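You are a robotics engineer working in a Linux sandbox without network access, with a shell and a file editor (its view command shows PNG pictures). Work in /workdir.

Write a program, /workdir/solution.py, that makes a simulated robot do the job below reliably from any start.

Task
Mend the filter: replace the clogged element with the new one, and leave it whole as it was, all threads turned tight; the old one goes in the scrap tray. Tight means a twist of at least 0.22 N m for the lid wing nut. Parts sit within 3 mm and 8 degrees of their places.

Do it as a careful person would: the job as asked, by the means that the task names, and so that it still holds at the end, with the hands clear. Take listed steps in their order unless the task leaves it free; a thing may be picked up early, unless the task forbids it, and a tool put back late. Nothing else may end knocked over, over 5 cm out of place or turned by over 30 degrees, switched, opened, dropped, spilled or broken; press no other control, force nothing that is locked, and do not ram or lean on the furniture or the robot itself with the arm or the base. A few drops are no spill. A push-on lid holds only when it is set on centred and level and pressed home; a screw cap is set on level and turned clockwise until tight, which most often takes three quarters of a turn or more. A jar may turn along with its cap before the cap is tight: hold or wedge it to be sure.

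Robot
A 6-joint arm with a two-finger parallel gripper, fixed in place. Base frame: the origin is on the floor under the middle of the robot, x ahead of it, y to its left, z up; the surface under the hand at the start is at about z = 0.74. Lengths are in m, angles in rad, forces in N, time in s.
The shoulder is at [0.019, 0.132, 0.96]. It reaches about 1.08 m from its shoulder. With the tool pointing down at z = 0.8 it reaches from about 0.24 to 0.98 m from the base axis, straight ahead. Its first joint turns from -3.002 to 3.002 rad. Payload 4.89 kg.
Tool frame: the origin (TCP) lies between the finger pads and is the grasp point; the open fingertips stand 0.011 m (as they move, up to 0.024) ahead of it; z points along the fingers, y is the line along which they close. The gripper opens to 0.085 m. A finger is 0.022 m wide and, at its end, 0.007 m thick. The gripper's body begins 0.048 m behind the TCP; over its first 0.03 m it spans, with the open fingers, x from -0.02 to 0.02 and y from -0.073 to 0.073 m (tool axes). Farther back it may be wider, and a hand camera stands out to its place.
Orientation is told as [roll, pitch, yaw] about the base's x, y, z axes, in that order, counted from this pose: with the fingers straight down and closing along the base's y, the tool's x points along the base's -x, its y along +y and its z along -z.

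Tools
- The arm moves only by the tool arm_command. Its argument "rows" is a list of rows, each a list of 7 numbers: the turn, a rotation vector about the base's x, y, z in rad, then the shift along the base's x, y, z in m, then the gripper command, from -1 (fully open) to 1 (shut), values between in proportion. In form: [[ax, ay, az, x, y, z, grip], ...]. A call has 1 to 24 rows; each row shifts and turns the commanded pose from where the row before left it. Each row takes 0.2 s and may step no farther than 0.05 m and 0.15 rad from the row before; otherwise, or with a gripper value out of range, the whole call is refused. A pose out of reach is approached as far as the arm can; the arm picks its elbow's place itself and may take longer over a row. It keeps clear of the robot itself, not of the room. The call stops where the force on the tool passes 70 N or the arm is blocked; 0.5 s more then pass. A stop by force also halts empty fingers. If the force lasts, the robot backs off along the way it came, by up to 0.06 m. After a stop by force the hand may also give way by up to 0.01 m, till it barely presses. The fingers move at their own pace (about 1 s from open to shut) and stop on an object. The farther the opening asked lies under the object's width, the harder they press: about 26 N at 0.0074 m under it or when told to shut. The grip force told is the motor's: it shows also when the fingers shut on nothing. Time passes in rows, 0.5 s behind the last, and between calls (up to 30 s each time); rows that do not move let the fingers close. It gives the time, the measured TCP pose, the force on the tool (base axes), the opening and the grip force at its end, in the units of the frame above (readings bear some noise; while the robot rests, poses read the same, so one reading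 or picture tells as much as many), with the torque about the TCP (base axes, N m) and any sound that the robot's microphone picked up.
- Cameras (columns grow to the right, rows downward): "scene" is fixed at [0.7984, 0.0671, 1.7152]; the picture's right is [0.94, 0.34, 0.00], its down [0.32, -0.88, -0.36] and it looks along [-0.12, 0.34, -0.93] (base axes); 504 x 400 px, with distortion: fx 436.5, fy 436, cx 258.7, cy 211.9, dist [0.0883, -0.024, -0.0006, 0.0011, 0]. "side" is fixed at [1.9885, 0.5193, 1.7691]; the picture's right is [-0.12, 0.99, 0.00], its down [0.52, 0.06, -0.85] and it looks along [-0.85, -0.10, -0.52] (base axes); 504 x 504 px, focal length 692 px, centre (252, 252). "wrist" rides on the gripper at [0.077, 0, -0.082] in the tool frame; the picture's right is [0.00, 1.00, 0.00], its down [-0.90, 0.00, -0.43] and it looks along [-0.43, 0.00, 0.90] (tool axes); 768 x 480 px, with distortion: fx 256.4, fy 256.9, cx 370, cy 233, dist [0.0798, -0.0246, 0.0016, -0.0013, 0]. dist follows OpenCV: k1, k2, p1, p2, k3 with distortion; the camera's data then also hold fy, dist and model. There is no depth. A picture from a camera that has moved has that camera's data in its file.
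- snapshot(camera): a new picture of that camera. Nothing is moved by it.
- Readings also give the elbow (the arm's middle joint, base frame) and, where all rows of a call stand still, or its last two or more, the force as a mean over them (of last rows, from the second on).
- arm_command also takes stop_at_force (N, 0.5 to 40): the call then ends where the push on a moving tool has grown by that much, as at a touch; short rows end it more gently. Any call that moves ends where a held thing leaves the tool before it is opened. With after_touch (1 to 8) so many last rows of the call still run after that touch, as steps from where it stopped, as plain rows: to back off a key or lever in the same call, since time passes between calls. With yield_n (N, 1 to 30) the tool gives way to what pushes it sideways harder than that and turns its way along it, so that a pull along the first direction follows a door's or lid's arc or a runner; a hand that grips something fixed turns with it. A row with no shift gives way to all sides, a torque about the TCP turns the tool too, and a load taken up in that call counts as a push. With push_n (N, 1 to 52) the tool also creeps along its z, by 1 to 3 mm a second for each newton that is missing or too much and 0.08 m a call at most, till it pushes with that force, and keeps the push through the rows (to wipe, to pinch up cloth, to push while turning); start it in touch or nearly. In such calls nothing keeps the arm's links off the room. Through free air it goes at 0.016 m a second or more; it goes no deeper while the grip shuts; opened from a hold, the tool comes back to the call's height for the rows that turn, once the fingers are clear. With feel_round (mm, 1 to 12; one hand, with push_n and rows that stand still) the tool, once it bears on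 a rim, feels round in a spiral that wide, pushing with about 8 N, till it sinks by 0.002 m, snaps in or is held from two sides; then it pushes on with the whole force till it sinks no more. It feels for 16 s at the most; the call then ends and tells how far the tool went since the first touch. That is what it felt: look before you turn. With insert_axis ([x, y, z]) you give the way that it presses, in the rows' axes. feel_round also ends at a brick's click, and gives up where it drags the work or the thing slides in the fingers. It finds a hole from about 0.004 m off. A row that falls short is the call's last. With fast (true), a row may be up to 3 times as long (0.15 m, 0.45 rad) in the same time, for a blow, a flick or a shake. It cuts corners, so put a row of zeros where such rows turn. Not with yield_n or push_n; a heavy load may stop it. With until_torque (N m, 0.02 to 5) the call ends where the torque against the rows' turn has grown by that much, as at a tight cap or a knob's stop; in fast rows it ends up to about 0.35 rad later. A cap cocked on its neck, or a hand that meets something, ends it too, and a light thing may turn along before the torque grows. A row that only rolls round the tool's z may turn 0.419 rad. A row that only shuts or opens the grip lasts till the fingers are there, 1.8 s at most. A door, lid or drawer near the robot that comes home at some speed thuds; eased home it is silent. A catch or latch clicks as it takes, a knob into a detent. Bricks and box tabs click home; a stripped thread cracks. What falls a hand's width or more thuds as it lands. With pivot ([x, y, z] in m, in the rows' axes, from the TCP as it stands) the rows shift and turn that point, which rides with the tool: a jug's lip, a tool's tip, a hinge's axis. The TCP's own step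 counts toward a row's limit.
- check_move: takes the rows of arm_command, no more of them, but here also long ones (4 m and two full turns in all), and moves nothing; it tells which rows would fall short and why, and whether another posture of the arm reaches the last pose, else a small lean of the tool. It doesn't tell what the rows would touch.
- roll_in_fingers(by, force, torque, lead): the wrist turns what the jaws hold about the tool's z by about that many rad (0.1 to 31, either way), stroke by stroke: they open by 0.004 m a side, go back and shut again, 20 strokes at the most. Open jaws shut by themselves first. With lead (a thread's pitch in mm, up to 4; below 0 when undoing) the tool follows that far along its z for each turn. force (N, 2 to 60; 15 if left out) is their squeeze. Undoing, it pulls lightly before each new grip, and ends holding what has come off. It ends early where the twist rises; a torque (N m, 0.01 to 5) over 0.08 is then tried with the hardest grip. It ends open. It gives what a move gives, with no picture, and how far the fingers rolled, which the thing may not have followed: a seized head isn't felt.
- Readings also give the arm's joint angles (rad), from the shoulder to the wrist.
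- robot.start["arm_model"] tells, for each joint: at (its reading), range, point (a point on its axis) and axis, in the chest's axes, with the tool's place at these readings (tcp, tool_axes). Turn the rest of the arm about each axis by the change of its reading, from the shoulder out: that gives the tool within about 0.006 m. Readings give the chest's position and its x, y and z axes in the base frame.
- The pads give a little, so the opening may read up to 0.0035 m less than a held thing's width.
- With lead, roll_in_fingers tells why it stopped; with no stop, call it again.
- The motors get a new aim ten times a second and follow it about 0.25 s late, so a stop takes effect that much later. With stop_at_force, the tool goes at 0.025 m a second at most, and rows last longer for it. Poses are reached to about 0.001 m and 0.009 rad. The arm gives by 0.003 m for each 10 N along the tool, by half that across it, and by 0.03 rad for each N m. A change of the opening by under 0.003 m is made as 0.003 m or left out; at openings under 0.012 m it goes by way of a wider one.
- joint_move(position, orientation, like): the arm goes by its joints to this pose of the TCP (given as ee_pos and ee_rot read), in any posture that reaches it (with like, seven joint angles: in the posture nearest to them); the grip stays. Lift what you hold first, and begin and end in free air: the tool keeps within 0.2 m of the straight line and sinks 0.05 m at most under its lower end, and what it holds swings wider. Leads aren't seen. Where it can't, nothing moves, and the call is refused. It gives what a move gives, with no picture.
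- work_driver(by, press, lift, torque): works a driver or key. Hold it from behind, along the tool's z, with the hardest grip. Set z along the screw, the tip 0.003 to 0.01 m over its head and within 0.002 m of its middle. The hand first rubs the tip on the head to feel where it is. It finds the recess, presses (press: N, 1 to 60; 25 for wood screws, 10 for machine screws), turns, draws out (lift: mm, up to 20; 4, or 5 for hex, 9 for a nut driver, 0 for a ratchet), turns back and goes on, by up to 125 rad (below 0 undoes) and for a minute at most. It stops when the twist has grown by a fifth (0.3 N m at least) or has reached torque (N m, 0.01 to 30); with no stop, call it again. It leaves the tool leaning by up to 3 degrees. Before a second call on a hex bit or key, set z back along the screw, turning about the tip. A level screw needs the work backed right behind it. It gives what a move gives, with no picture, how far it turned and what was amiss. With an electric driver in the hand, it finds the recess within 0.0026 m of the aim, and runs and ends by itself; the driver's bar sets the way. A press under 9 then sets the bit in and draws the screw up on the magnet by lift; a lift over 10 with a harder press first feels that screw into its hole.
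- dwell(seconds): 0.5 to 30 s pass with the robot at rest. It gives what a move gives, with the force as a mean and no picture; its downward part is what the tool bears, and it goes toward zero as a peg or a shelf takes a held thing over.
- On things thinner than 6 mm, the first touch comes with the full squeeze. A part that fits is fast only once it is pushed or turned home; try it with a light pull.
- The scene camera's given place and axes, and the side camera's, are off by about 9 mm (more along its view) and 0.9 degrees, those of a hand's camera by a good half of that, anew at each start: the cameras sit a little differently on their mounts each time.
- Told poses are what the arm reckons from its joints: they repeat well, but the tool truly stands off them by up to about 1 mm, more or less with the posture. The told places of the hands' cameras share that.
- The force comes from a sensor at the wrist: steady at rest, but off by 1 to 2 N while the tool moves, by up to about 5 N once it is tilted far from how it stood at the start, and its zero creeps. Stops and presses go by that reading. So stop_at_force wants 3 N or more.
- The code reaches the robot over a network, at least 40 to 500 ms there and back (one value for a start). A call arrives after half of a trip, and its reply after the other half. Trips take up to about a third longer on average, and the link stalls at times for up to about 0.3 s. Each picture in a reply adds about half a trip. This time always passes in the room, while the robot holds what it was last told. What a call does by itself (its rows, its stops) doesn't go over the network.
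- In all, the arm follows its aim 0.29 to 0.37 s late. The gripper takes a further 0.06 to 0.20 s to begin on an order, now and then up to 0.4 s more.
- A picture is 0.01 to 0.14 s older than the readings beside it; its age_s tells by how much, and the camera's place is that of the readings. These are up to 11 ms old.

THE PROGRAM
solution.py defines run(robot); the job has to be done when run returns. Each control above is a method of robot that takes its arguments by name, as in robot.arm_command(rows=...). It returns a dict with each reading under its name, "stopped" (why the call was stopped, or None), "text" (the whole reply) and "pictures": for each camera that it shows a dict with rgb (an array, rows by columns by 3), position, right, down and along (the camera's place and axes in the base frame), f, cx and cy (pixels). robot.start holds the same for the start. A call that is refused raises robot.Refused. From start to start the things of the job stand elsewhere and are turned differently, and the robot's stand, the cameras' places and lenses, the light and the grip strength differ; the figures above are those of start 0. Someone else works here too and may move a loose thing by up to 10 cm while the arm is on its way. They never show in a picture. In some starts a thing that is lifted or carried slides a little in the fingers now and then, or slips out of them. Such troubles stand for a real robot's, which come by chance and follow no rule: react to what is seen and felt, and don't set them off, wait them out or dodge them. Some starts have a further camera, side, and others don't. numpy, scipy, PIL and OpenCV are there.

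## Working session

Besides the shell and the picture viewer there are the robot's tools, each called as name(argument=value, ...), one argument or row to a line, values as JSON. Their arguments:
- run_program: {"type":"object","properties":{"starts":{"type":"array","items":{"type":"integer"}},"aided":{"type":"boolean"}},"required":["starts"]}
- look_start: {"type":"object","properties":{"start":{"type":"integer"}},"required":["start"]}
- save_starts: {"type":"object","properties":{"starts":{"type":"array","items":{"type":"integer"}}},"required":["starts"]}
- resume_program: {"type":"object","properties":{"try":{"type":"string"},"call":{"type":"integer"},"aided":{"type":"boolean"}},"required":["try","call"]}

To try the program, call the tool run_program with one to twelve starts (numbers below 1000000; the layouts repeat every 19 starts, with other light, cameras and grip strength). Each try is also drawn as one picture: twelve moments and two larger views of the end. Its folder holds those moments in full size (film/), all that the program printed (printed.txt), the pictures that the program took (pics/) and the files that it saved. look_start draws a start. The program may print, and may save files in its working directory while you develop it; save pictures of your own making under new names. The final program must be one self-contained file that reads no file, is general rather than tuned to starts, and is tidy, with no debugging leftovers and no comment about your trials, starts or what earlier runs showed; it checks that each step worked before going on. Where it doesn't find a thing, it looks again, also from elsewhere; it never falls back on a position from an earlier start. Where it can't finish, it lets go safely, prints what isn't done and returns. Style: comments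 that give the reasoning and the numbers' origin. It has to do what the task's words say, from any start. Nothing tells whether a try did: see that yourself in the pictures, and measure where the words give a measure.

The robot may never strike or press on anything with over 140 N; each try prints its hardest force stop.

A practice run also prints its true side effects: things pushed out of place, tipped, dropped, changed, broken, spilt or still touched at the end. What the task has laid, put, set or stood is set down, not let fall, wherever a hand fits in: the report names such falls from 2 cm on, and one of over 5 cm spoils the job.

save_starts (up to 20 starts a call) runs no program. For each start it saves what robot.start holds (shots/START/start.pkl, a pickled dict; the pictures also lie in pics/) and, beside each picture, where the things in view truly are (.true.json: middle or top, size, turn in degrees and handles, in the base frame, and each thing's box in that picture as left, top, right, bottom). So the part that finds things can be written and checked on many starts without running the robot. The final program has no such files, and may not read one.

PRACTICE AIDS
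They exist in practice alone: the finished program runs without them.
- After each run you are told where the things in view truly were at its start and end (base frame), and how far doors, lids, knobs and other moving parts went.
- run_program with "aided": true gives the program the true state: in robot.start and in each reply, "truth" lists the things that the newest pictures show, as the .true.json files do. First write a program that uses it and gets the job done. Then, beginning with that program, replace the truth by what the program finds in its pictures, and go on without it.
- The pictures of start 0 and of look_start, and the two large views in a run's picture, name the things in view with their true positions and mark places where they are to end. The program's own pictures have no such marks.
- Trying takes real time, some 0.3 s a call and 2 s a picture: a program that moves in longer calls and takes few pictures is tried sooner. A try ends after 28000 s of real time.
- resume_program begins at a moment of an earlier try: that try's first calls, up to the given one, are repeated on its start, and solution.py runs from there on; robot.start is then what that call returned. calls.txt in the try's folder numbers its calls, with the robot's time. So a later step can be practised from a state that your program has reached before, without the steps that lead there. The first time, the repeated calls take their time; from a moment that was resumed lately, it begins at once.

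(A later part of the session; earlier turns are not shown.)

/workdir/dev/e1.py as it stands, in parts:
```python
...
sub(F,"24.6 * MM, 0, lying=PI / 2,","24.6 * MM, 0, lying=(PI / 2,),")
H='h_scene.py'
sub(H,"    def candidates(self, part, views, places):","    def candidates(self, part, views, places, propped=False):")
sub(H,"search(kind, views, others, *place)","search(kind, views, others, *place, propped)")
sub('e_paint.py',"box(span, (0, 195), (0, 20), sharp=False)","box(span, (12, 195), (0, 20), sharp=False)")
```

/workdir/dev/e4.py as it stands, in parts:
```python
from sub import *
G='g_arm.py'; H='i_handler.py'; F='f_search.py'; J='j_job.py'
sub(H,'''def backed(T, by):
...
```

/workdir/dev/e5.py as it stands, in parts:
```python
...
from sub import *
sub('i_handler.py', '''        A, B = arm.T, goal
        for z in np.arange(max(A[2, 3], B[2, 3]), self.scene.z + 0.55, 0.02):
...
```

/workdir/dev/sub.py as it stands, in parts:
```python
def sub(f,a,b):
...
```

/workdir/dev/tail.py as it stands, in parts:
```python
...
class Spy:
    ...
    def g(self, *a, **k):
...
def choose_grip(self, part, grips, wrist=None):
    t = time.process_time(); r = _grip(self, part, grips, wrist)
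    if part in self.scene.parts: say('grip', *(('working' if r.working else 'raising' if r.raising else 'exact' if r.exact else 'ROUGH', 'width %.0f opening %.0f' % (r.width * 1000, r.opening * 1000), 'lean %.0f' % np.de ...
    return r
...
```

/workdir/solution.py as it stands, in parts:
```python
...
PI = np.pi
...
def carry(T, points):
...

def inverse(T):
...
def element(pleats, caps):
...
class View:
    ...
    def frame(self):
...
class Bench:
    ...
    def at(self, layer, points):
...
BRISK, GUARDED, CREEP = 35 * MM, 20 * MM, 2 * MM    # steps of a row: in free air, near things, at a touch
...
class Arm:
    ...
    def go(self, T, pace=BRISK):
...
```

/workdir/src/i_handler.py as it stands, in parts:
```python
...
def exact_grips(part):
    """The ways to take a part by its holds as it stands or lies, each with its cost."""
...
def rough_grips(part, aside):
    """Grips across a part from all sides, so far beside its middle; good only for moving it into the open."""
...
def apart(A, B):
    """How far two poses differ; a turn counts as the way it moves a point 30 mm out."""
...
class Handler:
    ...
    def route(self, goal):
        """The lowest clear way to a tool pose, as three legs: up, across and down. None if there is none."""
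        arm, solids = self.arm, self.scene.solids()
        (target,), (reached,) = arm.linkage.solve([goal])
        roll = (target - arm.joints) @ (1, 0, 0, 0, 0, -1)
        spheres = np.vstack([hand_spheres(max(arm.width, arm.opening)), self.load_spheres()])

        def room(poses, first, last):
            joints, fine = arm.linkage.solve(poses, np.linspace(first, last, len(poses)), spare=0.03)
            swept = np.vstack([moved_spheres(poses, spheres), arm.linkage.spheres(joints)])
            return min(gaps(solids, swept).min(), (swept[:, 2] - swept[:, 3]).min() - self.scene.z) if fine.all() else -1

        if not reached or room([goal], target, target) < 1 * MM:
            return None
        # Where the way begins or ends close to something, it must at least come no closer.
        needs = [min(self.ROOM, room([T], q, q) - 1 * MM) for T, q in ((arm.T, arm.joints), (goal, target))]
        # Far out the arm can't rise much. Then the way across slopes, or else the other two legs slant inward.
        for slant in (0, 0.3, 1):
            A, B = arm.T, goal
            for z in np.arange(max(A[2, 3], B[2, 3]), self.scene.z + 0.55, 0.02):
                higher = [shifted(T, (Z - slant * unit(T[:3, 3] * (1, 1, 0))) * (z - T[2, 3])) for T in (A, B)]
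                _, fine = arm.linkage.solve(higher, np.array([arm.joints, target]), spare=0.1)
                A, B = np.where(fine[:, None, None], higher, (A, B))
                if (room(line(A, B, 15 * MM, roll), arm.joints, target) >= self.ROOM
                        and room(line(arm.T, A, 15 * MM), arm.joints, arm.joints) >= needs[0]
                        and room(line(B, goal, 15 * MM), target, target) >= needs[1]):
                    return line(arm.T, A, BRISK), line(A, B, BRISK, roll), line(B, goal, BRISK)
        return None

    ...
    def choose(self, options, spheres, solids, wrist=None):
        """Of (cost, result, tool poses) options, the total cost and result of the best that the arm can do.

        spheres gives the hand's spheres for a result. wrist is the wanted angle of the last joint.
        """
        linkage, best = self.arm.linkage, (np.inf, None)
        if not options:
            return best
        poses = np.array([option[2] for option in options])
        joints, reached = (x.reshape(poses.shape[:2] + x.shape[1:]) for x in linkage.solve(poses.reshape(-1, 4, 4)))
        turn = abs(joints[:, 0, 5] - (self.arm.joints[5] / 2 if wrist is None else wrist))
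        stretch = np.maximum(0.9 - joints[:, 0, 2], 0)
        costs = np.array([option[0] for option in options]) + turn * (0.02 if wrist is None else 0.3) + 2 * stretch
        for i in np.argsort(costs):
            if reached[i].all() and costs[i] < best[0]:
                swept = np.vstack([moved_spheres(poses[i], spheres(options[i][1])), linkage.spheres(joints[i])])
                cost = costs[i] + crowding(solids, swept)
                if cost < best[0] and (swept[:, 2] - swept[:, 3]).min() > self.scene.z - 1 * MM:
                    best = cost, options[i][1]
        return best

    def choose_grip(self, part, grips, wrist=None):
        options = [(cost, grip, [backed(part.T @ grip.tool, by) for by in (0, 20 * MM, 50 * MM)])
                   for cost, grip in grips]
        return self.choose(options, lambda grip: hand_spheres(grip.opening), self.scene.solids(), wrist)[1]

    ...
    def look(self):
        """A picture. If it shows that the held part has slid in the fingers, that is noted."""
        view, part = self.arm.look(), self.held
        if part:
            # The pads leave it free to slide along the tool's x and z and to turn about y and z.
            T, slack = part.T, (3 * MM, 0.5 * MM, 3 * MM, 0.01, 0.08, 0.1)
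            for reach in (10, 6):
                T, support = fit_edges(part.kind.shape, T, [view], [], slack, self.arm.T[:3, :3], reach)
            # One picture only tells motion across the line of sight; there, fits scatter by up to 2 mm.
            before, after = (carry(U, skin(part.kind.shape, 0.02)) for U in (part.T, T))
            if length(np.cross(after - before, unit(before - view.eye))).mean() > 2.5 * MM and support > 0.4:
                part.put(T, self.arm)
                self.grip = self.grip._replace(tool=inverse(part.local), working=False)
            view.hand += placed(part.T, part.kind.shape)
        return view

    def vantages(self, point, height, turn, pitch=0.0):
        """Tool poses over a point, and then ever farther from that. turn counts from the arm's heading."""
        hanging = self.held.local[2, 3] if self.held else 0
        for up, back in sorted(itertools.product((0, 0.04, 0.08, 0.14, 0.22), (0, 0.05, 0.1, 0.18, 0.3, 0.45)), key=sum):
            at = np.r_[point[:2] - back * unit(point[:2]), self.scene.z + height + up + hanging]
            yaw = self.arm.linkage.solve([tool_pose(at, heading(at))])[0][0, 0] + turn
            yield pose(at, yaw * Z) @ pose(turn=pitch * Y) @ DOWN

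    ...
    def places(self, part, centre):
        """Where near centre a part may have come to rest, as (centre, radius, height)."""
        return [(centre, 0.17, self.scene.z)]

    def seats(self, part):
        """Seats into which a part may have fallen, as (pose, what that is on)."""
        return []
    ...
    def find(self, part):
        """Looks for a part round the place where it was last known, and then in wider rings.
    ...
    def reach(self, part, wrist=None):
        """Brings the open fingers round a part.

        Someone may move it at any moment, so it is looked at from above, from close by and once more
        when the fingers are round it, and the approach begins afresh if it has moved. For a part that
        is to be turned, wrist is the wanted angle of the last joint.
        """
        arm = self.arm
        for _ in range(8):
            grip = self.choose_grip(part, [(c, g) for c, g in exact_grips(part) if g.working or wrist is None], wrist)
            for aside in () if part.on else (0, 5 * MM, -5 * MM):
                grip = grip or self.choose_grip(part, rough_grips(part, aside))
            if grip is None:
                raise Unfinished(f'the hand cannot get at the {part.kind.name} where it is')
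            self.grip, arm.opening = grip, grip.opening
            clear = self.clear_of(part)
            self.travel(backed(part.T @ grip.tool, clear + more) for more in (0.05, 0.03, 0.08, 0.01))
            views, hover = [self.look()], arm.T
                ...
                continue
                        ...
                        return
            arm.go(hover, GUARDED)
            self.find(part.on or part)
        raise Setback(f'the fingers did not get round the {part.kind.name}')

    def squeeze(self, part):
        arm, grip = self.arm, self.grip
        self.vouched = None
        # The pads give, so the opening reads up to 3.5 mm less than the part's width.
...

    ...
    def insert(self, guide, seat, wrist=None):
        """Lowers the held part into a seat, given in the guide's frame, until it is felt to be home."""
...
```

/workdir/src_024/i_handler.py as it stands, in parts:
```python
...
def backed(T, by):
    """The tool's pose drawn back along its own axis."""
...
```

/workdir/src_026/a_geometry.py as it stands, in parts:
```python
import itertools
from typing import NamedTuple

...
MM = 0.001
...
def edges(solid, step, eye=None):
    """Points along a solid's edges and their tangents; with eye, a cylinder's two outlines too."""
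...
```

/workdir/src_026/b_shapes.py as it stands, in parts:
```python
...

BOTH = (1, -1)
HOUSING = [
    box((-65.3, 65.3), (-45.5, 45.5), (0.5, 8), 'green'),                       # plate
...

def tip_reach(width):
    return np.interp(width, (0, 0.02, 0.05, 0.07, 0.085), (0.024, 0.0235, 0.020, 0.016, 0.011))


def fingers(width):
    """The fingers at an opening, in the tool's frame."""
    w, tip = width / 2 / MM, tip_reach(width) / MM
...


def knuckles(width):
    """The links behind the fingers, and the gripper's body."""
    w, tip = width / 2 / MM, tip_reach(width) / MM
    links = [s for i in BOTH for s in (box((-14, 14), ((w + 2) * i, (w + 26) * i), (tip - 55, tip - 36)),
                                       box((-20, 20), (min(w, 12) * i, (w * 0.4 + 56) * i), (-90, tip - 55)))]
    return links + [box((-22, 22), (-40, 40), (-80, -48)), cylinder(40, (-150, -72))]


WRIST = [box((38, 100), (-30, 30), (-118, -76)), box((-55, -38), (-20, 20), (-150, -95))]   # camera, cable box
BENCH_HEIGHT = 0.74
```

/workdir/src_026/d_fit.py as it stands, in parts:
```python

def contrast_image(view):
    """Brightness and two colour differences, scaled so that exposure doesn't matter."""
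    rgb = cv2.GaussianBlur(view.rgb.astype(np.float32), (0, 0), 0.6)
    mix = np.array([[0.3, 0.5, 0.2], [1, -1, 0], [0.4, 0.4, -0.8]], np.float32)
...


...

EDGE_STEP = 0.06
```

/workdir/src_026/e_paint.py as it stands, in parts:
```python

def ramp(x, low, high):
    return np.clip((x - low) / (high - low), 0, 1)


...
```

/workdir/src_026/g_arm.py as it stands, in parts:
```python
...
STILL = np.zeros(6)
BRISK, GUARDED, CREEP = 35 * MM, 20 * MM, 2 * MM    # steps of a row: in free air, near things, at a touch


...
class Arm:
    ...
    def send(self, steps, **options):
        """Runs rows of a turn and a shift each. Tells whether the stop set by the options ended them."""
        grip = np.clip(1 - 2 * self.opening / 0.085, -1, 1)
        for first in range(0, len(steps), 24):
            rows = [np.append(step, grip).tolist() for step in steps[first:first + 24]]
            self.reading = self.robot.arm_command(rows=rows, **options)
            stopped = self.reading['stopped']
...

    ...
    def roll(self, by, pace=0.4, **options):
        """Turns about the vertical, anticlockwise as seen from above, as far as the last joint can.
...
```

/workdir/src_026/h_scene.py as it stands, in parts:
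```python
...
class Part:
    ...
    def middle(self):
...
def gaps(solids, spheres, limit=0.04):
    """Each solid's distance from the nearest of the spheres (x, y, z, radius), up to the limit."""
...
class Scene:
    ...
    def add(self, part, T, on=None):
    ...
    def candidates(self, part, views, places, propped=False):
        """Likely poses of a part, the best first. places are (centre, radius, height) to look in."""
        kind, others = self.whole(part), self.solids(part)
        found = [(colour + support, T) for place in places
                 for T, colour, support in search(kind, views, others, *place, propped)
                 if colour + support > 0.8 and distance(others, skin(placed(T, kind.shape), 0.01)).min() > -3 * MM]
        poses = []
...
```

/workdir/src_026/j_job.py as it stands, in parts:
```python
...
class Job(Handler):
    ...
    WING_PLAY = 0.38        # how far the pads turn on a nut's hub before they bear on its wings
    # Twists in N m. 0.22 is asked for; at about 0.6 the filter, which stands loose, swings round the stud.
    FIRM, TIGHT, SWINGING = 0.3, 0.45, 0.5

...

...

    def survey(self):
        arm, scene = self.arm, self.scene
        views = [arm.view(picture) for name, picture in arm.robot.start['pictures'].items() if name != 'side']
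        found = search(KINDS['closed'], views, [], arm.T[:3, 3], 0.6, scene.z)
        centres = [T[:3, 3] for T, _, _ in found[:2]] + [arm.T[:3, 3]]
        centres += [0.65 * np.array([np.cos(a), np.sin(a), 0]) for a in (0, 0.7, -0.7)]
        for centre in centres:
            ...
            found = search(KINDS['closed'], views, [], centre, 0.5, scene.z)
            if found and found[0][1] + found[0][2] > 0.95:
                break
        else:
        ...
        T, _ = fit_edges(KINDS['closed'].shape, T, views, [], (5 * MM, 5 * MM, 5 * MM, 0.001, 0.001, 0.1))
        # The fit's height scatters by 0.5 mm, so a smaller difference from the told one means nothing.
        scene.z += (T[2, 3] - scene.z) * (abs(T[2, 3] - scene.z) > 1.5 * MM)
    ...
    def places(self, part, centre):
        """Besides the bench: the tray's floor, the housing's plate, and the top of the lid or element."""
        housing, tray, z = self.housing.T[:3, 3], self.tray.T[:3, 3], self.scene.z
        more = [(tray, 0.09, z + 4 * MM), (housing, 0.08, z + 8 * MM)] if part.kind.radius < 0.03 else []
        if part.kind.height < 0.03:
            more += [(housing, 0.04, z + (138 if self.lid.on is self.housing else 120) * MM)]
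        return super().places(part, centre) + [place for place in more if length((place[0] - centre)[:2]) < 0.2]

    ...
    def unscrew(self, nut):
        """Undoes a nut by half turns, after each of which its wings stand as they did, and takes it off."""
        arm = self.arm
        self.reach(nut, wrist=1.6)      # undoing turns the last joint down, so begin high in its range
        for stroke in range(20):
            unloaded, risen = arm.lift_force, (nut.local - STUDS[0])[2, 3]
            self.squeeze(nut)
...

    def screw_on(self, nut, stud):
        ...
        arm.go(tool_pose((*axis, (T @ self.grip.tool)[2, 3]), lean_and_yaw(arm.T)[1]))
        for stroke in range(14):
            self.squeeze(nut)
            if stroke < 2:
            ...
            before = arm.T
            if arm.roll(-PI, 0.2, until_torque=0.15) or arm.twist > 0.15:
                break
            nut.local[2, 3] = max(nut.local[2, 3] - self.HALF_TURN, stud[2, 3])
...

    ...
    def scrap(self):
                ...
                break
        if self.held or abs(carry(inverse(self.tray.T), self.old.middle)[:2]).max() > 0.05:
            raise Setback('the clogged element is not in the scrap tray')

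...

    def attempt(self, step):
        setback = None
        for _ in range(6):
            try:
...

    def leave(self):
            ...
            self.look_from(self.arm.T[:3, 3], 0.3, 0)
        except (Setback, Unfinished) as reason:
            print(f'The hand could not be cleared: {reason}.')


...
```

```bash
cd /workdir && sed 's/  */ /g' runs/028_start2002/log.txt | awk '$1>=296 && $1<=362' | grep -v 'w 49.9\|w 50' | cut -c1-190; echo; sed 's/  */ /g' runs/028_start2006/log.txt | awk '$1>=366 && $1<=395' | cut -c1-170 | grep -v sighting
```

```text
296 546 colour at grip 0.66
297 547 . 1 d [0. 0. 0.] r 0.00 -> [638.9 342.2 765.5] w 16.7 F [-0.3 0.2 0.2] Mz 0.02 q6 -0.26
298 549 . 4 d [ 0.2 0. 40. ] r 0.00 -> [638.7 342. 805.3] w 16.7 F [ 0. -0.1 -2.1] Mz 0.00 q6 -0.26
298 549 > insert housing
299 551 . 6 d [ 0. 0. 150.7] r 0.00 -> [638.5 342.1 956.1] w 16.7 F [ 0.2 -0.5 -0.8] Mz 0.01 q6 -0.26
300 556 . 22 d [-80.2 59.9 0. ] r 2.80 -> [559.3 403.2 956.2] w 16.7 F [ 0.4 -0.7 -1.3] Mz 0.01 q6 -2.92
301 556 inhand wing nut pic 61 s 0.52 [-0.3 0.1 0.6] [-0.2 -2.3 0.7] working 
301 556 track housing 1 pic 61 s 0.56 c 0.90 moved [ 1. 0.7 -0. ] 0.0 
302 558 . 4 d [ 0.2 -0.7 -23.2] r 0.00 {'stop_at_force': 4} -> [559.1 402.1 932.8] w 16.7 F [ 0.4 0.2 -1.2] Mz 0.01 q6 -2.92
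303 558 inhand wing nut pic 62 s 0.54 [-0.4 0.1 0.9] [-0.2 -2.3 0.8] working 
303 558 track housing 1 pic 62 s 0.57 c 0.91 moved [0.1 0.2 0. ] -0.1 
303 558 track housing 2 pic 62 s 0.57 c 0.90 moved [-0.1 -0.1 -0. ] 0.1 
304 561 . 4 d [ 0.4 0.5 -8.8] r 0.00 -> [559.3 403.2 924. ] w 16.7 F [-0.1 0.2 -0.4] Mz 0.01 q6 -2.93
305 564 . 14 d [ 0.2 -0.6 -22. ] r -0.01 {'stop_at_force': 4} -> [559.5 402.8 906.6] w 16.7 F [ 0.5 -0.4 -0.4] Mz 0.01 q6 -2.92
306 565 . 1 d [0. 0. 0.] r 0.00 -> [559.5 402.8 906.6] w 36.7 F [ 0.2 -0.3 -0.5] Mz 0.01 q6 -2.92
307 566 . 2 d [ 0.7 0.1 -0.5] r 0.00 -> [560.2 403.1 906.3] w 36.7 F [ 0.1 -0.6 -0.8] Mz 0.02 q6 -2.92
308 568 . 1 d [0. 0. 0.] r 0.00 -> [560.2 402.8 906.4] w 16.7 F [ 0.4 -2.2 -0.2] Mz 0.01 q6 -2.92
309 569 . 3 d [ 0. 0. -1.] r 0.00 -> [560.3 402.8 906.3] w 16.7 F [-0.1 -1.2 2. ] Mz 0.01 q6 -2.92
310 573 . 16 d [0. 0. 0.] r -3.14 {'until_torque': 0.15} -> [559.4 402.7 905.7] w 16.7 F [-3. -2. 2.2] Mz 0.05 q6 0.22
314 580 . 1 d [0. 0. 0.] r 0.00 -> [559.6 402.9 905.9] w 16.7 F [ 0.4 -1.7 -1.6] Mz 0.01 q6 -2.92
315 582 . 3 d [ 0. 0. -1.] r 0.00 -> [559.6 402.9 905.9] w 16.7 F [ 0.2 -1. 0.8] Mz 0.02 q6 -2.92
316 586 . 16 d [0. 0. 0.] r -3.14 {'until_torque': 0.15} -> [559.7 402.9 905.5] w 16.7 F [-0.1 -0.8 -0.4] Mz 0.04 q6 0.22
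320 592 . 1 d [0. 0. 0.] r 0.00 -> [559.9 402.7 904.4] w 16.7 F [ 0.3 -0.3 -0.6] Mz 0.01 q6 -2.92
321 597 . 16 d [0. 0. 0.] r -3.14 {'until_torque': 0.15} -> [559.5 402.5 903.8] w 16.7 F [-2.8 -1.9 -1.4] Mz 0.05 q6 0.22
324 602 . 1 d [0. 0. 0.] r 0.00 -> [560. 402.7 904.5] w 16.7 F [-0.4 -1.7 -0.4] Mz 0.01 q6 -2.92
325 606 . 16 d [0. 0. 0.] r -3.14 {'until_torque': 0.15} -> [559.5 402.6 903.9] w 16.7 F [-2. -1.7 -0.8] Mz 0.06 q6 0.22
329 613 . 1 d [0. 0. 0.] r 0.00 -> [560.1 402.7 904.5] w 16.7 F [ 0. -1.6 -0.9] Mz 0.01 q6 -2.92
330 617 . 16 d [0. 0. 0.] r -3.14 {'until_torque': 0.15} -> [559.4 402.6 903.8] w 16.7 F [-0.1 -0.5 -0.4] Mz 0.04 q6 0.22
334 624 . 1 d [0. 0. 0.] r 0.00 -> [559.5 402.5 904.1] w 16.7 F [-0.1 -1.7 -0.2] Mz 0.01 q6 -2.92
335 628 . 16 d [0. 0. 0.] r -3.14 {'until_torque': 0.15} -> [559.5 403. 903.5] w 16.7 F [ 3.5 -1.9 -0.5] Mz 0.05 q6 0.22
339 636 . 1 d [0. 0. 0.] r 0.00 -> [559.3 402.7 903.1] w 16.7 F [-0.3 -3.1 -0.1] Mz 0.00 q6 -2.92
340 640 . 16 d [0. 0. 0.] r -3.14 {'until_torque': 0.15} -> [559.9 403.1 902.4] w 16.7 F [ 4.7 -0.5 -1. ] Mz 0.05 q6 0.23
344 647 . 1 d [0. 0. 0.] r 0.00 -> [559.4 402.9 902.3] w 16.7 F [-0.5 -3.6 -0.9] Mz 0.00 q6 -2.92
345 651 . 16 d [0. 0. 0.] r -3.14 {'until_torque': 0.15} -> [560. 403. 901.6] w 16.7 F [ 1. -2.4 -0.7] Mz 0.10 q6 0.22
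349 658 . 1 d [0. 0. 0.] r 0.00 -> [559.5 402.8 901.9] w 16.7 F [ 0.2 -2.9 -1.2] Mz 0.01 q6 -2.92
350 659 . 16 d [0. 0. 0.] r -3.14 {'until_torque': 0.15} -> [559.2 402.9 901.9] w 15.6 F [-0.3 -1.4 -0.5] Mz -0.16 q6 -2.48 stopped in row 3: the torque grew by the amount asked; the command
350 659 > tighten wing nut
351 660 . 1 d [0. 0. 0.] r -0.08 -> [559.3 402.9 901.9] w 16.1 F [-0.7 -0.6 -1.2] Mz 0.23 q6 -2.43
352 661 . 1 d [0. 0. 0.] r -0.08 -> [559.3 402.9 901.9] w 16.1 F [-0.3 -1. -1.7] Mz 0.29 q6 -2.35
353 662 . 1 d [0. 0. 0.] r -0.08 -> [559.4 402.9 901.9] w 16.1 F [-0.5 -1.8 -0.7] Mz 0.37 q6 -2.27
354 663 . 1 d [0. 0. 0.] r -0.08 -> [559.5 402.8 901.9] w 16.1 F [-0.6 -1.2 -1.3] Mz 0.41 q6 -2.19
355 664 . 1 d [0. 0. 0.] r -0.08 -> [559.5 402.8 901.9] w 16.5 F [ 0.1 -0.8 -0.9] Mz 0.51 q6 -2.11
356 665 . 1 d [0. 0. 0.] r 0.00 -> [559.5 402.8 901.9] w 36.3 F [-0.2 -0.5 -0.6] Mz 0.03 q6 -2.10
357 667 . 5 d [-0. 0.2 70. ] r 0.00 -> [559.6 403.1 971.6] w 36.3 F [-0.1 -0.6 -1.4] Mz 0.01 q6 -2.10
358 667 track housing 1 pic 63 s 0.61 c 0.93 moved [-0.4 0.2 -0. ] -0.0 
358 667 track wing nut 1 pic 63 s 0.52 c 0.00 moved [-0. -0. -0.1] 5.9 
358 667 STEP DONE 10
358 667 > screw_on wing nut
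358 667 > fetch wing nut
358 667 > pick wing nut
358 667 > reach wing nut
358 667 grip working width 16 opening 37 lean 0 cpu 0.0
359 672 . 18 d [-140.9 -140.9 0. ] r -2.37 -> [418.5 262.1 971.9] w 36.3 F [ 0.4 0.1 -1.3] Mz 0.01 q6 0.12
360 674 . 5 d [ 0. 0. -129.2] r 0.00 -> [417.8 261.8 842.2] w 36.3 F [-1. -0.5 -1. ] Mz 0.01 q6 0.12
361 674 track wing nut 1 pic 64 s 0.75 c 0.79 moved [-0.2 -0. 0. ] -0.3 
362 677 . 5 d [ 0.7 0.4 -49.8] r -0.01 {'stop_at_force': 5} -> [418.7 262. 792.7] w 36.3 F [-0.2 0.7 -1.9] Mz 0.02 q6 0.14

366 743 . 5 d [ 0. 0. 106.9] r 0.00 -> [684.3 376.5 949.8] w 36.7 F [ 0.4 -0.4 -0.6] Mz 0.02 q6 0.81
367 746 . 10 d [0.3 0.8 0. ] r -1.19 -> [684.5 377.3 950.2] w 36.7 F [ 0. 0.7 -0.4] Mz 0.01 q6 2.00
369 750 . 16 d [0.1 0.1 0. ] r 2.00 -> [684.7 377.4 950.4] w 36.7 F [-0.2 -0.3 0.3] Mz 0.01 q6 -0.00
371 755 . 16 d [-0.1 -0. 0. ] r 2.00 -> [684.7 377.4 949.9] w 36.7 F [ 0.2 -0.3 -0.2] Mz 0.00 q6 -2.00
372 755 candidates wing nut [(array([684.8, 377.1, 740. ]), '0', '')] cpu 1.9
373 762 . 9 d [ 0.1 -0.3 0. ] r -1.00 -> [684.7 377.4 949.9] w 36.7 F [0.1 0.1 0.2] Mz 0.00 q6 -1.00
374 764 . 5 d [ 0. 0. -118.9] r 0.00 -> [684.3 376.6 830.8] w 36.7 F [ 1. 0.3 -0.1] Mz 0.02 q6 -1.00
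376 766 . 3 d [ 0. 0. 40.2] r 0.00 -> [684.1 376.8 871. ] w 36.7 F [ 0.6 0.3 -0.1] Mz 0.03 q6 -1.00
377 770 . 16 d [0.5 0.5 0. ] r -2.00 -> [684.2 376.9 871.1] w 36.7 F [ 0.2 0.4 -0.1] Mz 0.02 q6 1.00
378 772 . 3 d [ 0. 0. -40.] r 0.00 -> [684.3 377. 831.3] w 36.7 F [ 0.5 0.2 -0.2] Mz 0.03 q6 1.00
379 772 track wing nut 2 pic 86 s 0.66 c 0.64 moved [-0.2 0. -0.4] 0.0 
379 772 grip working width 16 opening 37 lean 0 cpu 0.2
380 774 . 3 d [ 0. 0. 51.1] r 0.00 -> [684.7 376.8 882.5] w 36.7 F [ 0.4 -0.1 -0.1] Mz 0.03 q6 1.00
381 776 . 3 d [0.3 0.1 0. ] r 0.20 -> [684.7 376.8 882.4] w 36.7 F [ 0.1 0.2 -0.4] Mz 0.01 q6 0.81
382 777 . 3 d [ 0. 0. -40.] r 0.00 -> [685. 377. 842.2] w 36.7 F [ 0.4 0. -0.2] Mz 0.02 q6 0.81
383 777 track wing nut 1 pic 87 s 0.73 c 0.82 moved [-0.1 0.3 -0. ] 0.2 
384 781 . 5 d [ -0.5 0.5 -49.8] r 0.01 {'stop_at_force': 5} -> [684. 377.6 793. ] w 36.7 F [0.5 0.2 0.1] Mz 0.03 q6 0.80
385 781 track wing nut 1 pic 88 s 0.62 c 0.82 moved [-0.2 -0.1 -0. ] -0.0 
385 781 track wing nut 2 pic 88 s 0.65 c 0.82 moved [ 0.1 0.1 -0. ] 0.0 
386 784 . 6 d [ 0.4 -0.2 -27.4] r -0.00 {'stop_at_force': 4} -> [684.8 378. 765. ] w 36.7 F [0.7 1.3 0.2] Mz 0.02 q6 0.80
387 786 . 1 d [0. 0. 0.] r 0.00 -> [684.8 378. 765.1] w 16.8 F [0.1 0.5 0.2] Mz 0.02 q6 0.80
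388 787 . 3 d [-0.1 0. 40. ] r 0.00 -> [684.9 378. 804.9] w 16.8 F [ 0.2 -0.1 -0.8] Mz 0.00 q6 0.80
388 787 > insert housing
389 790 . 6 d [ 0. 0. 150.7] r 0.00 -> [684.1 377.7 955.7] w 16.8 F [ 0.4 -0.1 -0.8] Mz 0.01 q6 0.80
390 793 . 12 d [-20. -81.1 0. ] r 1.49 -> [664.8 296.1 955.6] w 16.8 F [ 0.3 0.6 -0.5] Mz 0.02 q6 -0.79
391 793 inhand wing nut pic 89 s 0.54 [-0.5 0.3 0.2] [ 0.1 -0.5 10.5] working 
391 793 track housing 1 pic 89 s 0.65 c 0.95 moved [ 0.6 0.5 -0. ] -0.1 
392 796 . 4 d [ 0.7 1.3 -23. ] r 0.00 {'stop_at_force': 4} -> [666. 297.4 932.4] w 16.8 F [ 0.5 -0.1 0.2] Mz 0.03 q6 -0.80
393 796 inhand wing nut pic 90 s 0.55 [-0.4 0. -0. ] [ 0. -0.6 10.5] working 
393 796 track housing 1 pic 90 s 0.66 c 0.94 moved [-0.1 -0.3 -0. ] 0.0 
393 796 track housing 2 pic 90 s 0.65 c 0.96 moved [ 0.1 0.1 -0.1] -0.0 
394 798 . 4 d [-0.6 -0.2 -8.8] r -0.00 -> [664.9 297.4 924.2] w 16.8 F [ 0.8 -0.3 0.1] Mz 0.02 q6 -0.79
395 801 . 14 d [ 0.5 -0.2 -22.6] r 0.00 {'stop_at_force': 4} -> [665. 297.4 905.9] w 16.8 F [ 0.7 -0.2 0.3] Mz 0.02 q6 -0.79
```

```bash
cd /workdir && ls runs/028_start2006/pics | sed -n 58,66p; python - <<'EOF'
import glob
from PIL import Image
P=sorted((p for p in glob.glob('runs/028_start2006/pics/*.png') if '/000_' not in p),key=lambda p:int(p.split('/')[-1].split('_')[0]))
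im=Image.new('RGB',(1536,960))
for k,i in enumerate((52,54,59,60)): im.paste(Image.open(P[i-1]),((k%2)*768,(k//2)*480))
im.save('c.png')
EOF
```

```text
221_wrist.png
224_wrist.json
224_wrist.png
226_wrist.json
226_wrist.png
234_wrist.json
234_wrist.png
236_wrist.json
236_wrist.png
```

View /workdir/c.png

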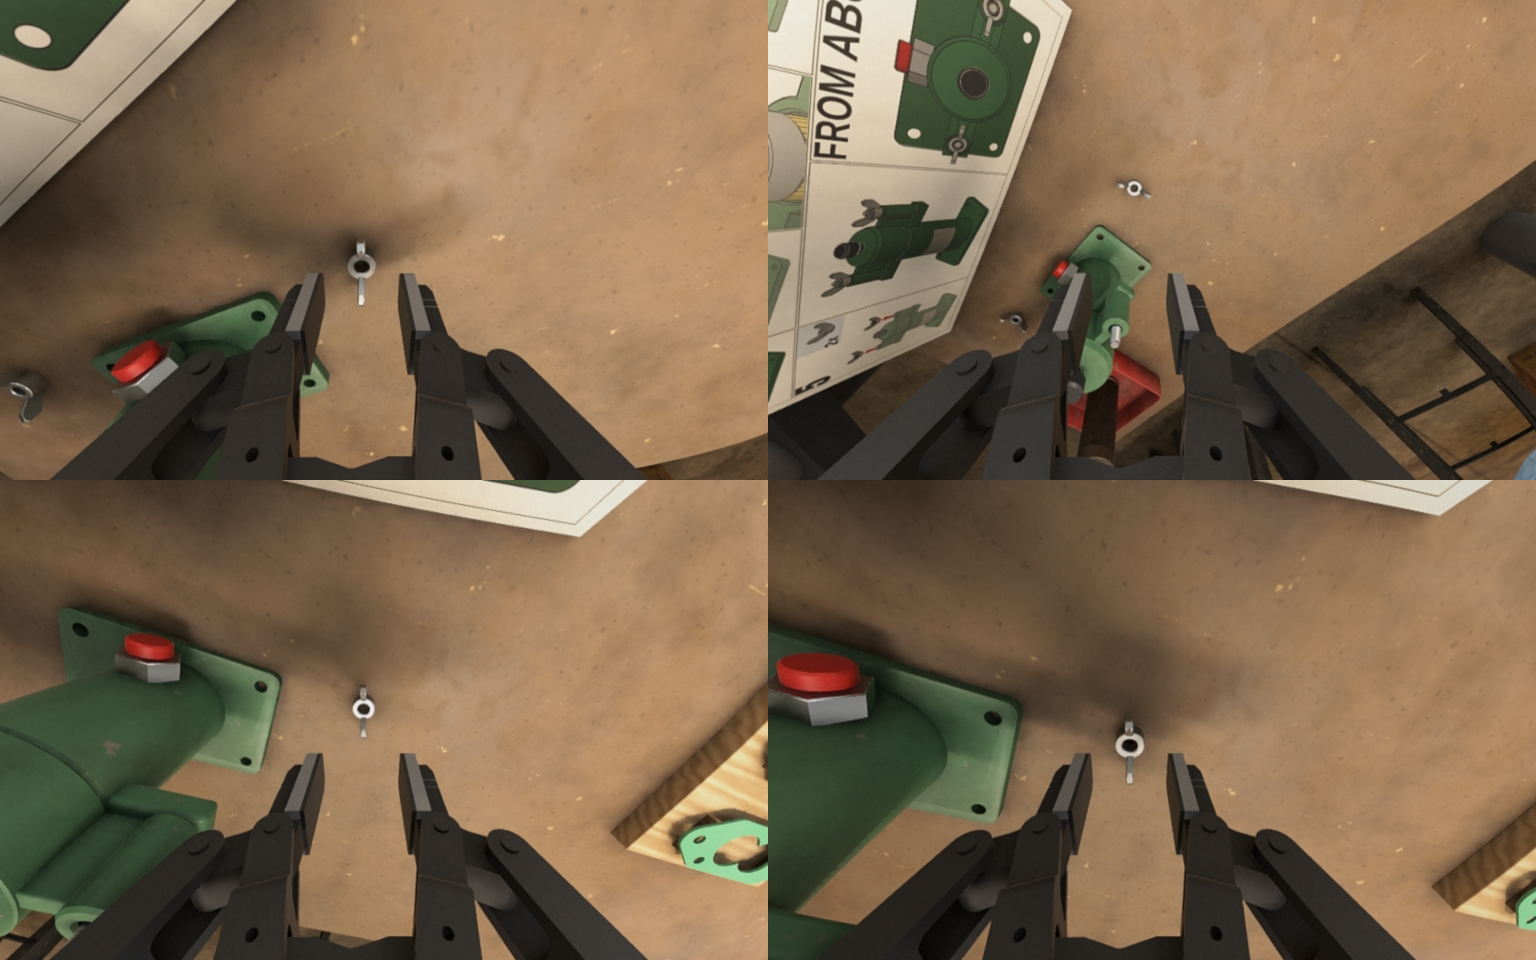

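```bash
cd /workdir && cp -r src src_028 && cat > dev/e6.py <<'EOF'
import sys; sys.path.insert(0, 'dev')
from sub import *
sub('a_geometry.py', 'import itertools\n', '''"""Replaces the clogged element of the return filter.

The order is the leaflet's. Both wing nuts, the lid and the spring come off and are stood on the bench,
the clogged element goes in the scrap tray, the new one goes in, and the rest goes back on.

Each part is known as a few boxes and cylinders. It is found by its colour, and measured by fitting their
edges to the wrist camera's pictures. Since things may be moved or slip, every part is looked at again
just before it is taken or fitted, and moves near things stop at a touch. After a mishap the part is
searched for, stood up if it has fallen over, and the step begins afresh.

Poses are 4x4 matrices in the base frame. Units are m, rad and N unless it says otherwise.
"""
import itertools
''')
sub('b_shapes.py', '''BOTH = (1, -1)
''', '''# The parts' sizes are in mm from the middle of their undersides, as triangulated from their edges.
# The paint 'any' marks what has no telling colour: holes, shadowed hollows and small fittings.
BOTH = (1, -1)
''')
sub('b_shapes.py', '''def tip_reach(width):
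    return''', '''def tip_reach(width):
    """How far the fingertips stand ahead of the TCP: they swing on an arc, from 11 mm open to 24 mm shut."""
    return''')
sub('b_shapes.py', '''    """The fingers at an opening, in the tool's frame."""''',
 '''    """The fingers at an opening, in the tool's frame: pads 22 by 7 mm, and their backs."""''')
sub('b_shapes.py', '''    """The links behind the fingers, and the gripper's body."""
    w, tip = width / 2 / MM, tip_reach(width) / MM
''', '''    """The links behind the fingers, and the gripper's body.

    The outer links stand out 73 mm when open. They swing on an arc too, and come in only near shut.
    """
    w, tip = width / 2 / MM, tip_reach(width) / MM
    outer = np.interp(width, (0, 0.035, 0.085), (65, 71, 73))
''')
sub('b_shapes.py', '(w * 0.4 + 56) * i', 'outer * i')
sub('b_shapes.py', '''# camera, cable box
BENCH_HEIGHT = 0.74
''', '''# camera, cable box
BENCH_HEIGHT = 0.74     # as told; the survey checks it
''')
sub('d_fit.py', '''

def contrast_image(view):''', '''

# ----------------------------------------------------------------------------- measuring by edges

EDGE_STEP = 0.06    # a change of 6 % within a pixel counts as half an edge; the pictures' grain stays below it


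def contrast_image(view):''')
sub('d_fit.py', '''

EDGE_STEP = 0.06
''', '') if open('src/d_fit.py').read().endswith('\n\nEDGE_STEP = 0.06\n') else print('no tail')
sub('e_paint.py', '''

def ramp(x''', '''

# ----------------------------------------------------------------------------- colours, the bench and the leaflet

def ramp(x''')
sub('i_handler.py', '''    def choose_grip(self, part, grips, wrist=None):
        options = [(cost, grip, [backed(part.T @ grip.tool, by) for by in (0, 20 * MM, 50 * MM)])
                   for cost, grip in grips]
''', '''    def choose_grip(self, part, grips, wrist=None, blocked=()):
        """The best of the grips, or None. blocked are tool poses on the way to which the hand met something."""
        options = [(cost + 2 * sum(apart(part.T @ grip.tool, T) < 5 * MM for T in blocked), grip,
                    [backed(part.T @ grip.tool, by) for by in (0, 20 * MM, 50 * MM)]) for cost, grip in grips]
''')
sub('i_handler.py', '''        arm = self.arm
        for _ in range(8):
            grip = self.choose_grip(part, [(c, g) for c, g in exact_grips(part) if g.working or wrist is None], wrist)
            for aside in () if part.on else (0, 5 * MM, -5 * MM):
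                grip = grip or self.choose_grip(part, rough_grips(part, aside))
''', '''        arm, blocked = self.arm, []
        for _ in range(8):
            grips = [(cost, grip) for cost, grip in exact_grips(part) if grip.working or wrist is None]
            grip = self.choose_grip(part, grips, wrist, blocked)
            for aside in () if part.on else (0, 5 * MM, -5 * MM):
                grip = grip or self.choose_grip(part, rough_grips(part, aside), None, blocked)
''')
sub('i_handler.py', '''            arm.go(hover, GUARDED)
            self.find(part.on or part)
''', '''            blocked.append(part.T @ grip.tool)
            arm.go(hover, GUARDED)
            self.find(part.on or part)
''')
sub('i_handler.py', '''            # One picture only tells motion across the line of sight; there, fits scatter by up to 2 mm.''',
 '''            # One picture only tells motion across the line of sight, and that to about 2 mm (four pixels).''')
sub('j_job.py', '''    # Twists in N m. 0.22 is asked for; at about 0.6 the filter, which stands loose, swings round the stud.
''', '''    # Twists in N m. 0.22 is asked for, and twice that leaves room for the pads' friction and the sensor's
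    # error. More is not safe: the filter stands loose, and the bench's friction holds it up to about 0.6.
''')
sub('j_job.py', '''        # The fit's height scatters by 0.5 mm, so a smaller difference from the told one means nothing.''',
 '''        # The fit tells the height to about 0.5 mm, so a small difference from the told one means nothing.''')
sub('j_job.py', '''        except (Setback, Unfinished) as reason:
            print(f'The hand''', '''        except (Setback, Unfinished, self.arm.robot.Refused) as reason:
            print(f'The hand''')
EOF
python dev/e6.py; sed -i 's/def choose_grip(self, part, grips, wrist=None):/def choose_grip(self, part, grips, wrist=None, blocked=()):/; s/_grip(self, part, grips, wrist)/_grip(self, part, grips, wrist, blocked)/' dev/tail.py; grep -n 'choose_grip\|_grip(' dev/tail.py; ./build.sh; awk 'length>120{print FILENAME": "FNR": "length}' src/*.py; tail -c 200 src/d_fit.py; python -m pycodestyle --max-line-length=120 solution.py 2>&1 | head
```

```text
43:        if name == 'choose_grip' and r[1]: say('= cost %.2f' % r[0], 'opening %.0f' % (r[1].opening * 1000), 'working', r[1].working, 'cpu %.1f' % (time.process_time() - t))
84:_grip = Handler.choose_grip
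85:def choose_grip(self, part, grips, wrist=None, blocked=()):
86:    t = time.process_time(); r = _grip(self, part, grips, wrist, blocked)
89:Handler.choose_grip = choose_grip
1783 solution.py
src/i_handler.py: 88: 121
src/i_handler.py: 212: 121
pull - total / slack ** 2)
        total += step
        T = shifted(turned(T, axes @ step[3:], origin), axes @ step[:3])
        origin = origin + axes @ step[:3]
    return T, float(support.mean())
python3.13: No module named pycodestyle
```

```bash
cd /workdir && cat > dev/e7.py <<'EOF'
import sys; sys.path.insert(0, 'dev')
from sub import *
sub('i_handler.py', '''            return min(gaps(solids, swept).min(), (swept[:, 2] - swept[:, 3]).min() - self.scene.z) if fine.all() else -1
''', '''            over_bench = (swept[:, 2] - swept[:, 3]).min() - self.scene.z
            return min(gaps(solids, swept).min(), over_bench) if fine.all() else -1
''')
sub('i_handler.py', '''        for up, back in sorted(itertools.product((0, 0.04, 0.08, 0.14, 0.22), (0, 0.05, 0.1, 0.18, 0.3, 0.45)), key=sum):
''', '''        offsets = itertools.product((0, 0.04, 0.08, 0.14, 0.22), (0, 0.05, 0.1, 0.18, 0.3, 0.45))
        for up, back in sorted(offsets, key=sum):
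''')
sub('j_job.py', '''    # Twists in N m. 0.22 is asked for, and twice that leaves room for the pads' friction and the sensor's
    # error. More is not safe: the filter stands loose, and the bench's friction holds it up to about 0.6.
''', '''    # Twists in N m. 0.22 is asked for; a nut may hold with only two thirds of the twist put on it, so twice
    # that is aimed at. More is not safe: the filter stands loose, and at about 0.6 it swings round the stud.
''')
sub('j_job.py', '''            if found and found[0][1] + found[0][2] > 0.95:
''', '''            # In plain view the filter scores about 0.9 for its colour and 0.5 for its edges.
            if found and found[0][1] + found[0][2] > 0.95:
''')
sub('j_job.py', '''        for stroke in range(14):
''', '''        # The thread is 8 or 9 half turns long. A nut that is stiff far sooner is cocked; one that never is, isn't on.
        for stroke in range(14):
''')
sub('j_job.py', '''            if arm.roll(-PI, 0.2, until_torque=0.15) or arm.twist > 0.15:
''', '''            if arm.roll(-PI, 0.2, until_torque=0.15) or arm.twist > 0.15:     # running free takes about 0.05 N m
''')
sub('j_job.py', '''        """Undoes a nut by half turns, after each of which its wings stand as they did, and takes it off."""
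''', '''        """Undoes a nut by half turns, after each of which its wings stand as they did, and takes it off.

        From 70 % of the thread's length on, a light pull before each stroke tells whether it is free.
        """
''')
sub('j_job.py', '''        """Besides the bench: the tray's floor, the housing's plate, and the top of the lid or element."""
''', '''        """Besides the bench: the tray's floor, the housing's plate, and the top of the lid or element.

        The heights are those of their shapes. Only parts small enough to stay there are looked for.
        """
''')
sub('j_job.py', '''        if self.held or abs(carry(inverse(self.tray.T), self.old.middle)[:2]).max() > 0.05:
''', '''        # The tray's nearer walls are 62 mm from its middle.
        if self.held or abs(carry(inverse(self.tray.T), self.old.middle)[:2]).max() > 0.05:
''')
sub('j_job.py', '''    def attempt(self, step):
''', '''    def attempt(self, step):
        """Runs a step, and after each setback puts things in order and begins it again."""
''')
sub('j_job.py', '''    def survey(self):
''', '''    def survey(self):
        """Finds the filter, the camera's true place, the bench, the leaflet, the tray and the new element.

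        The first pictures only tell where to look. Failing them, it looks across the arm's reach.
        """
''')
sub('g_arm.py', '''BRISK, GUARDED, CREEP = 35 * MM, 20 * MM, 2 * MM    # steps of a row: in free air, near things, at a touch
''', '''# Steps of a row, which may be 50 mm at most: in free air, near things, and where a touch is expected.
BRISK, GUARDED, CREEP = 35 * MM, 20 * MM, 2 * MM
''')
sub('g_arm.py', '''        """Runs rows of a turn and a shift each. Tells whether the stop set by the options ended them."""
''', '''        """Runs rows of a turn and a shift each. Tells whether the stop set by the options ended them.

        The fingers are told to shut while they hold a part, so they close further if it is lost.
        """
''')
sub('h_scene.py', '''        """Likely poses of a part, the best first. places are (centre, radius, height) to look in."""
''', '''        """Likely poses of a part, the best first. places are (centre, radius, height) to look in.

        A part in plain view scores 1.1 or more for colour and edges together; 0.8 allows for glare and shade.
        """
''')
sub('i_handler.py', '''        """The lowest clear way to a tool pose''', '''        """The lowest clear way to a tool pose''')
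sub('i_handler.py', '''        """Where near centre a part may have come to rest, as (centre, radius, height)."""
''', '''        """Where near centre a part may have come to rest, as (centre, radius, height).

        The radius takes in the 0.1 m by which someone may move it, and the roll of one that fell.
        """
''')
sub('i_handler.py', '''        spheres gives the hand's spheres for a result. wrist is the wanted angle of the last joint.
''', '''        spheres gives the hand's spheres for a result. wrist is the wanted angle of the last joint.
        Costs are on the scale of crowding, where 1 stands for one thing all but touched.
''')
sub('i_handler.py', '''    def squeeze(self, part):
''', '''    def squeeze(self, part):
        """Closes the fingers, and checks by their opening that they have the part as planned."""
''')
EOF
python dev/e7.py; ./build.sh; awk 'length>120{print FILENAME": "FNR": "length}' src/*.py; python - <<'EOF'
import ast,re
s=open('/workdir/solution.py').read(); t=ast.parse(s)
names=set()
for n in ast.walk(t):
    if isinstance(n,(ast.FunctionDef,ast.ClassDef)): names.add(n.name)
    if isinstance(n,ast.Name) and isinstance(n.ctx,ast.Store): names.add(n.id)
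    if isinstance(n,ast.Attribute) and isinstance(n.ctx,ast.Store): names.add(n.attr)
loads={n.id for n in ast.walk(t) if isinstance(n,ast.Name) and isinstance(n.ctx,ast.Load)}|{n.attr for n in ast.walk(t) if isinstance(n,ast.Attribute) and isinstance(n.ctx,ast.Load)}
print('unused',names-loads)
for f in ast.walk(t):
    if isinstance(f,ast.FunctionDef):
        st={n.id for n in ast.walk(f) if isinstance(n,ast.Name) and isinstance(n.ctx,ast.Store)}|{a.arg for a in f.args.args}
        ld={n.id for n in ast.walk(f) if isinstance(n,ast.Name) and isinstance(n.ctx,ast.Load)}
        if st-ld-{'_','self'}: print(f.name,st-ld-{'_','self'})
print(re.findall(r'.*(?:trial|\bruns? \d|start \d|truth|open\(|debug).*',s))
EOF
./build.sh dev/tail.py
```

```text
1811 solution.py
unused {'_', 'run'}
places {'part'}
seats {'part'}
[]
1919 solution.py
```

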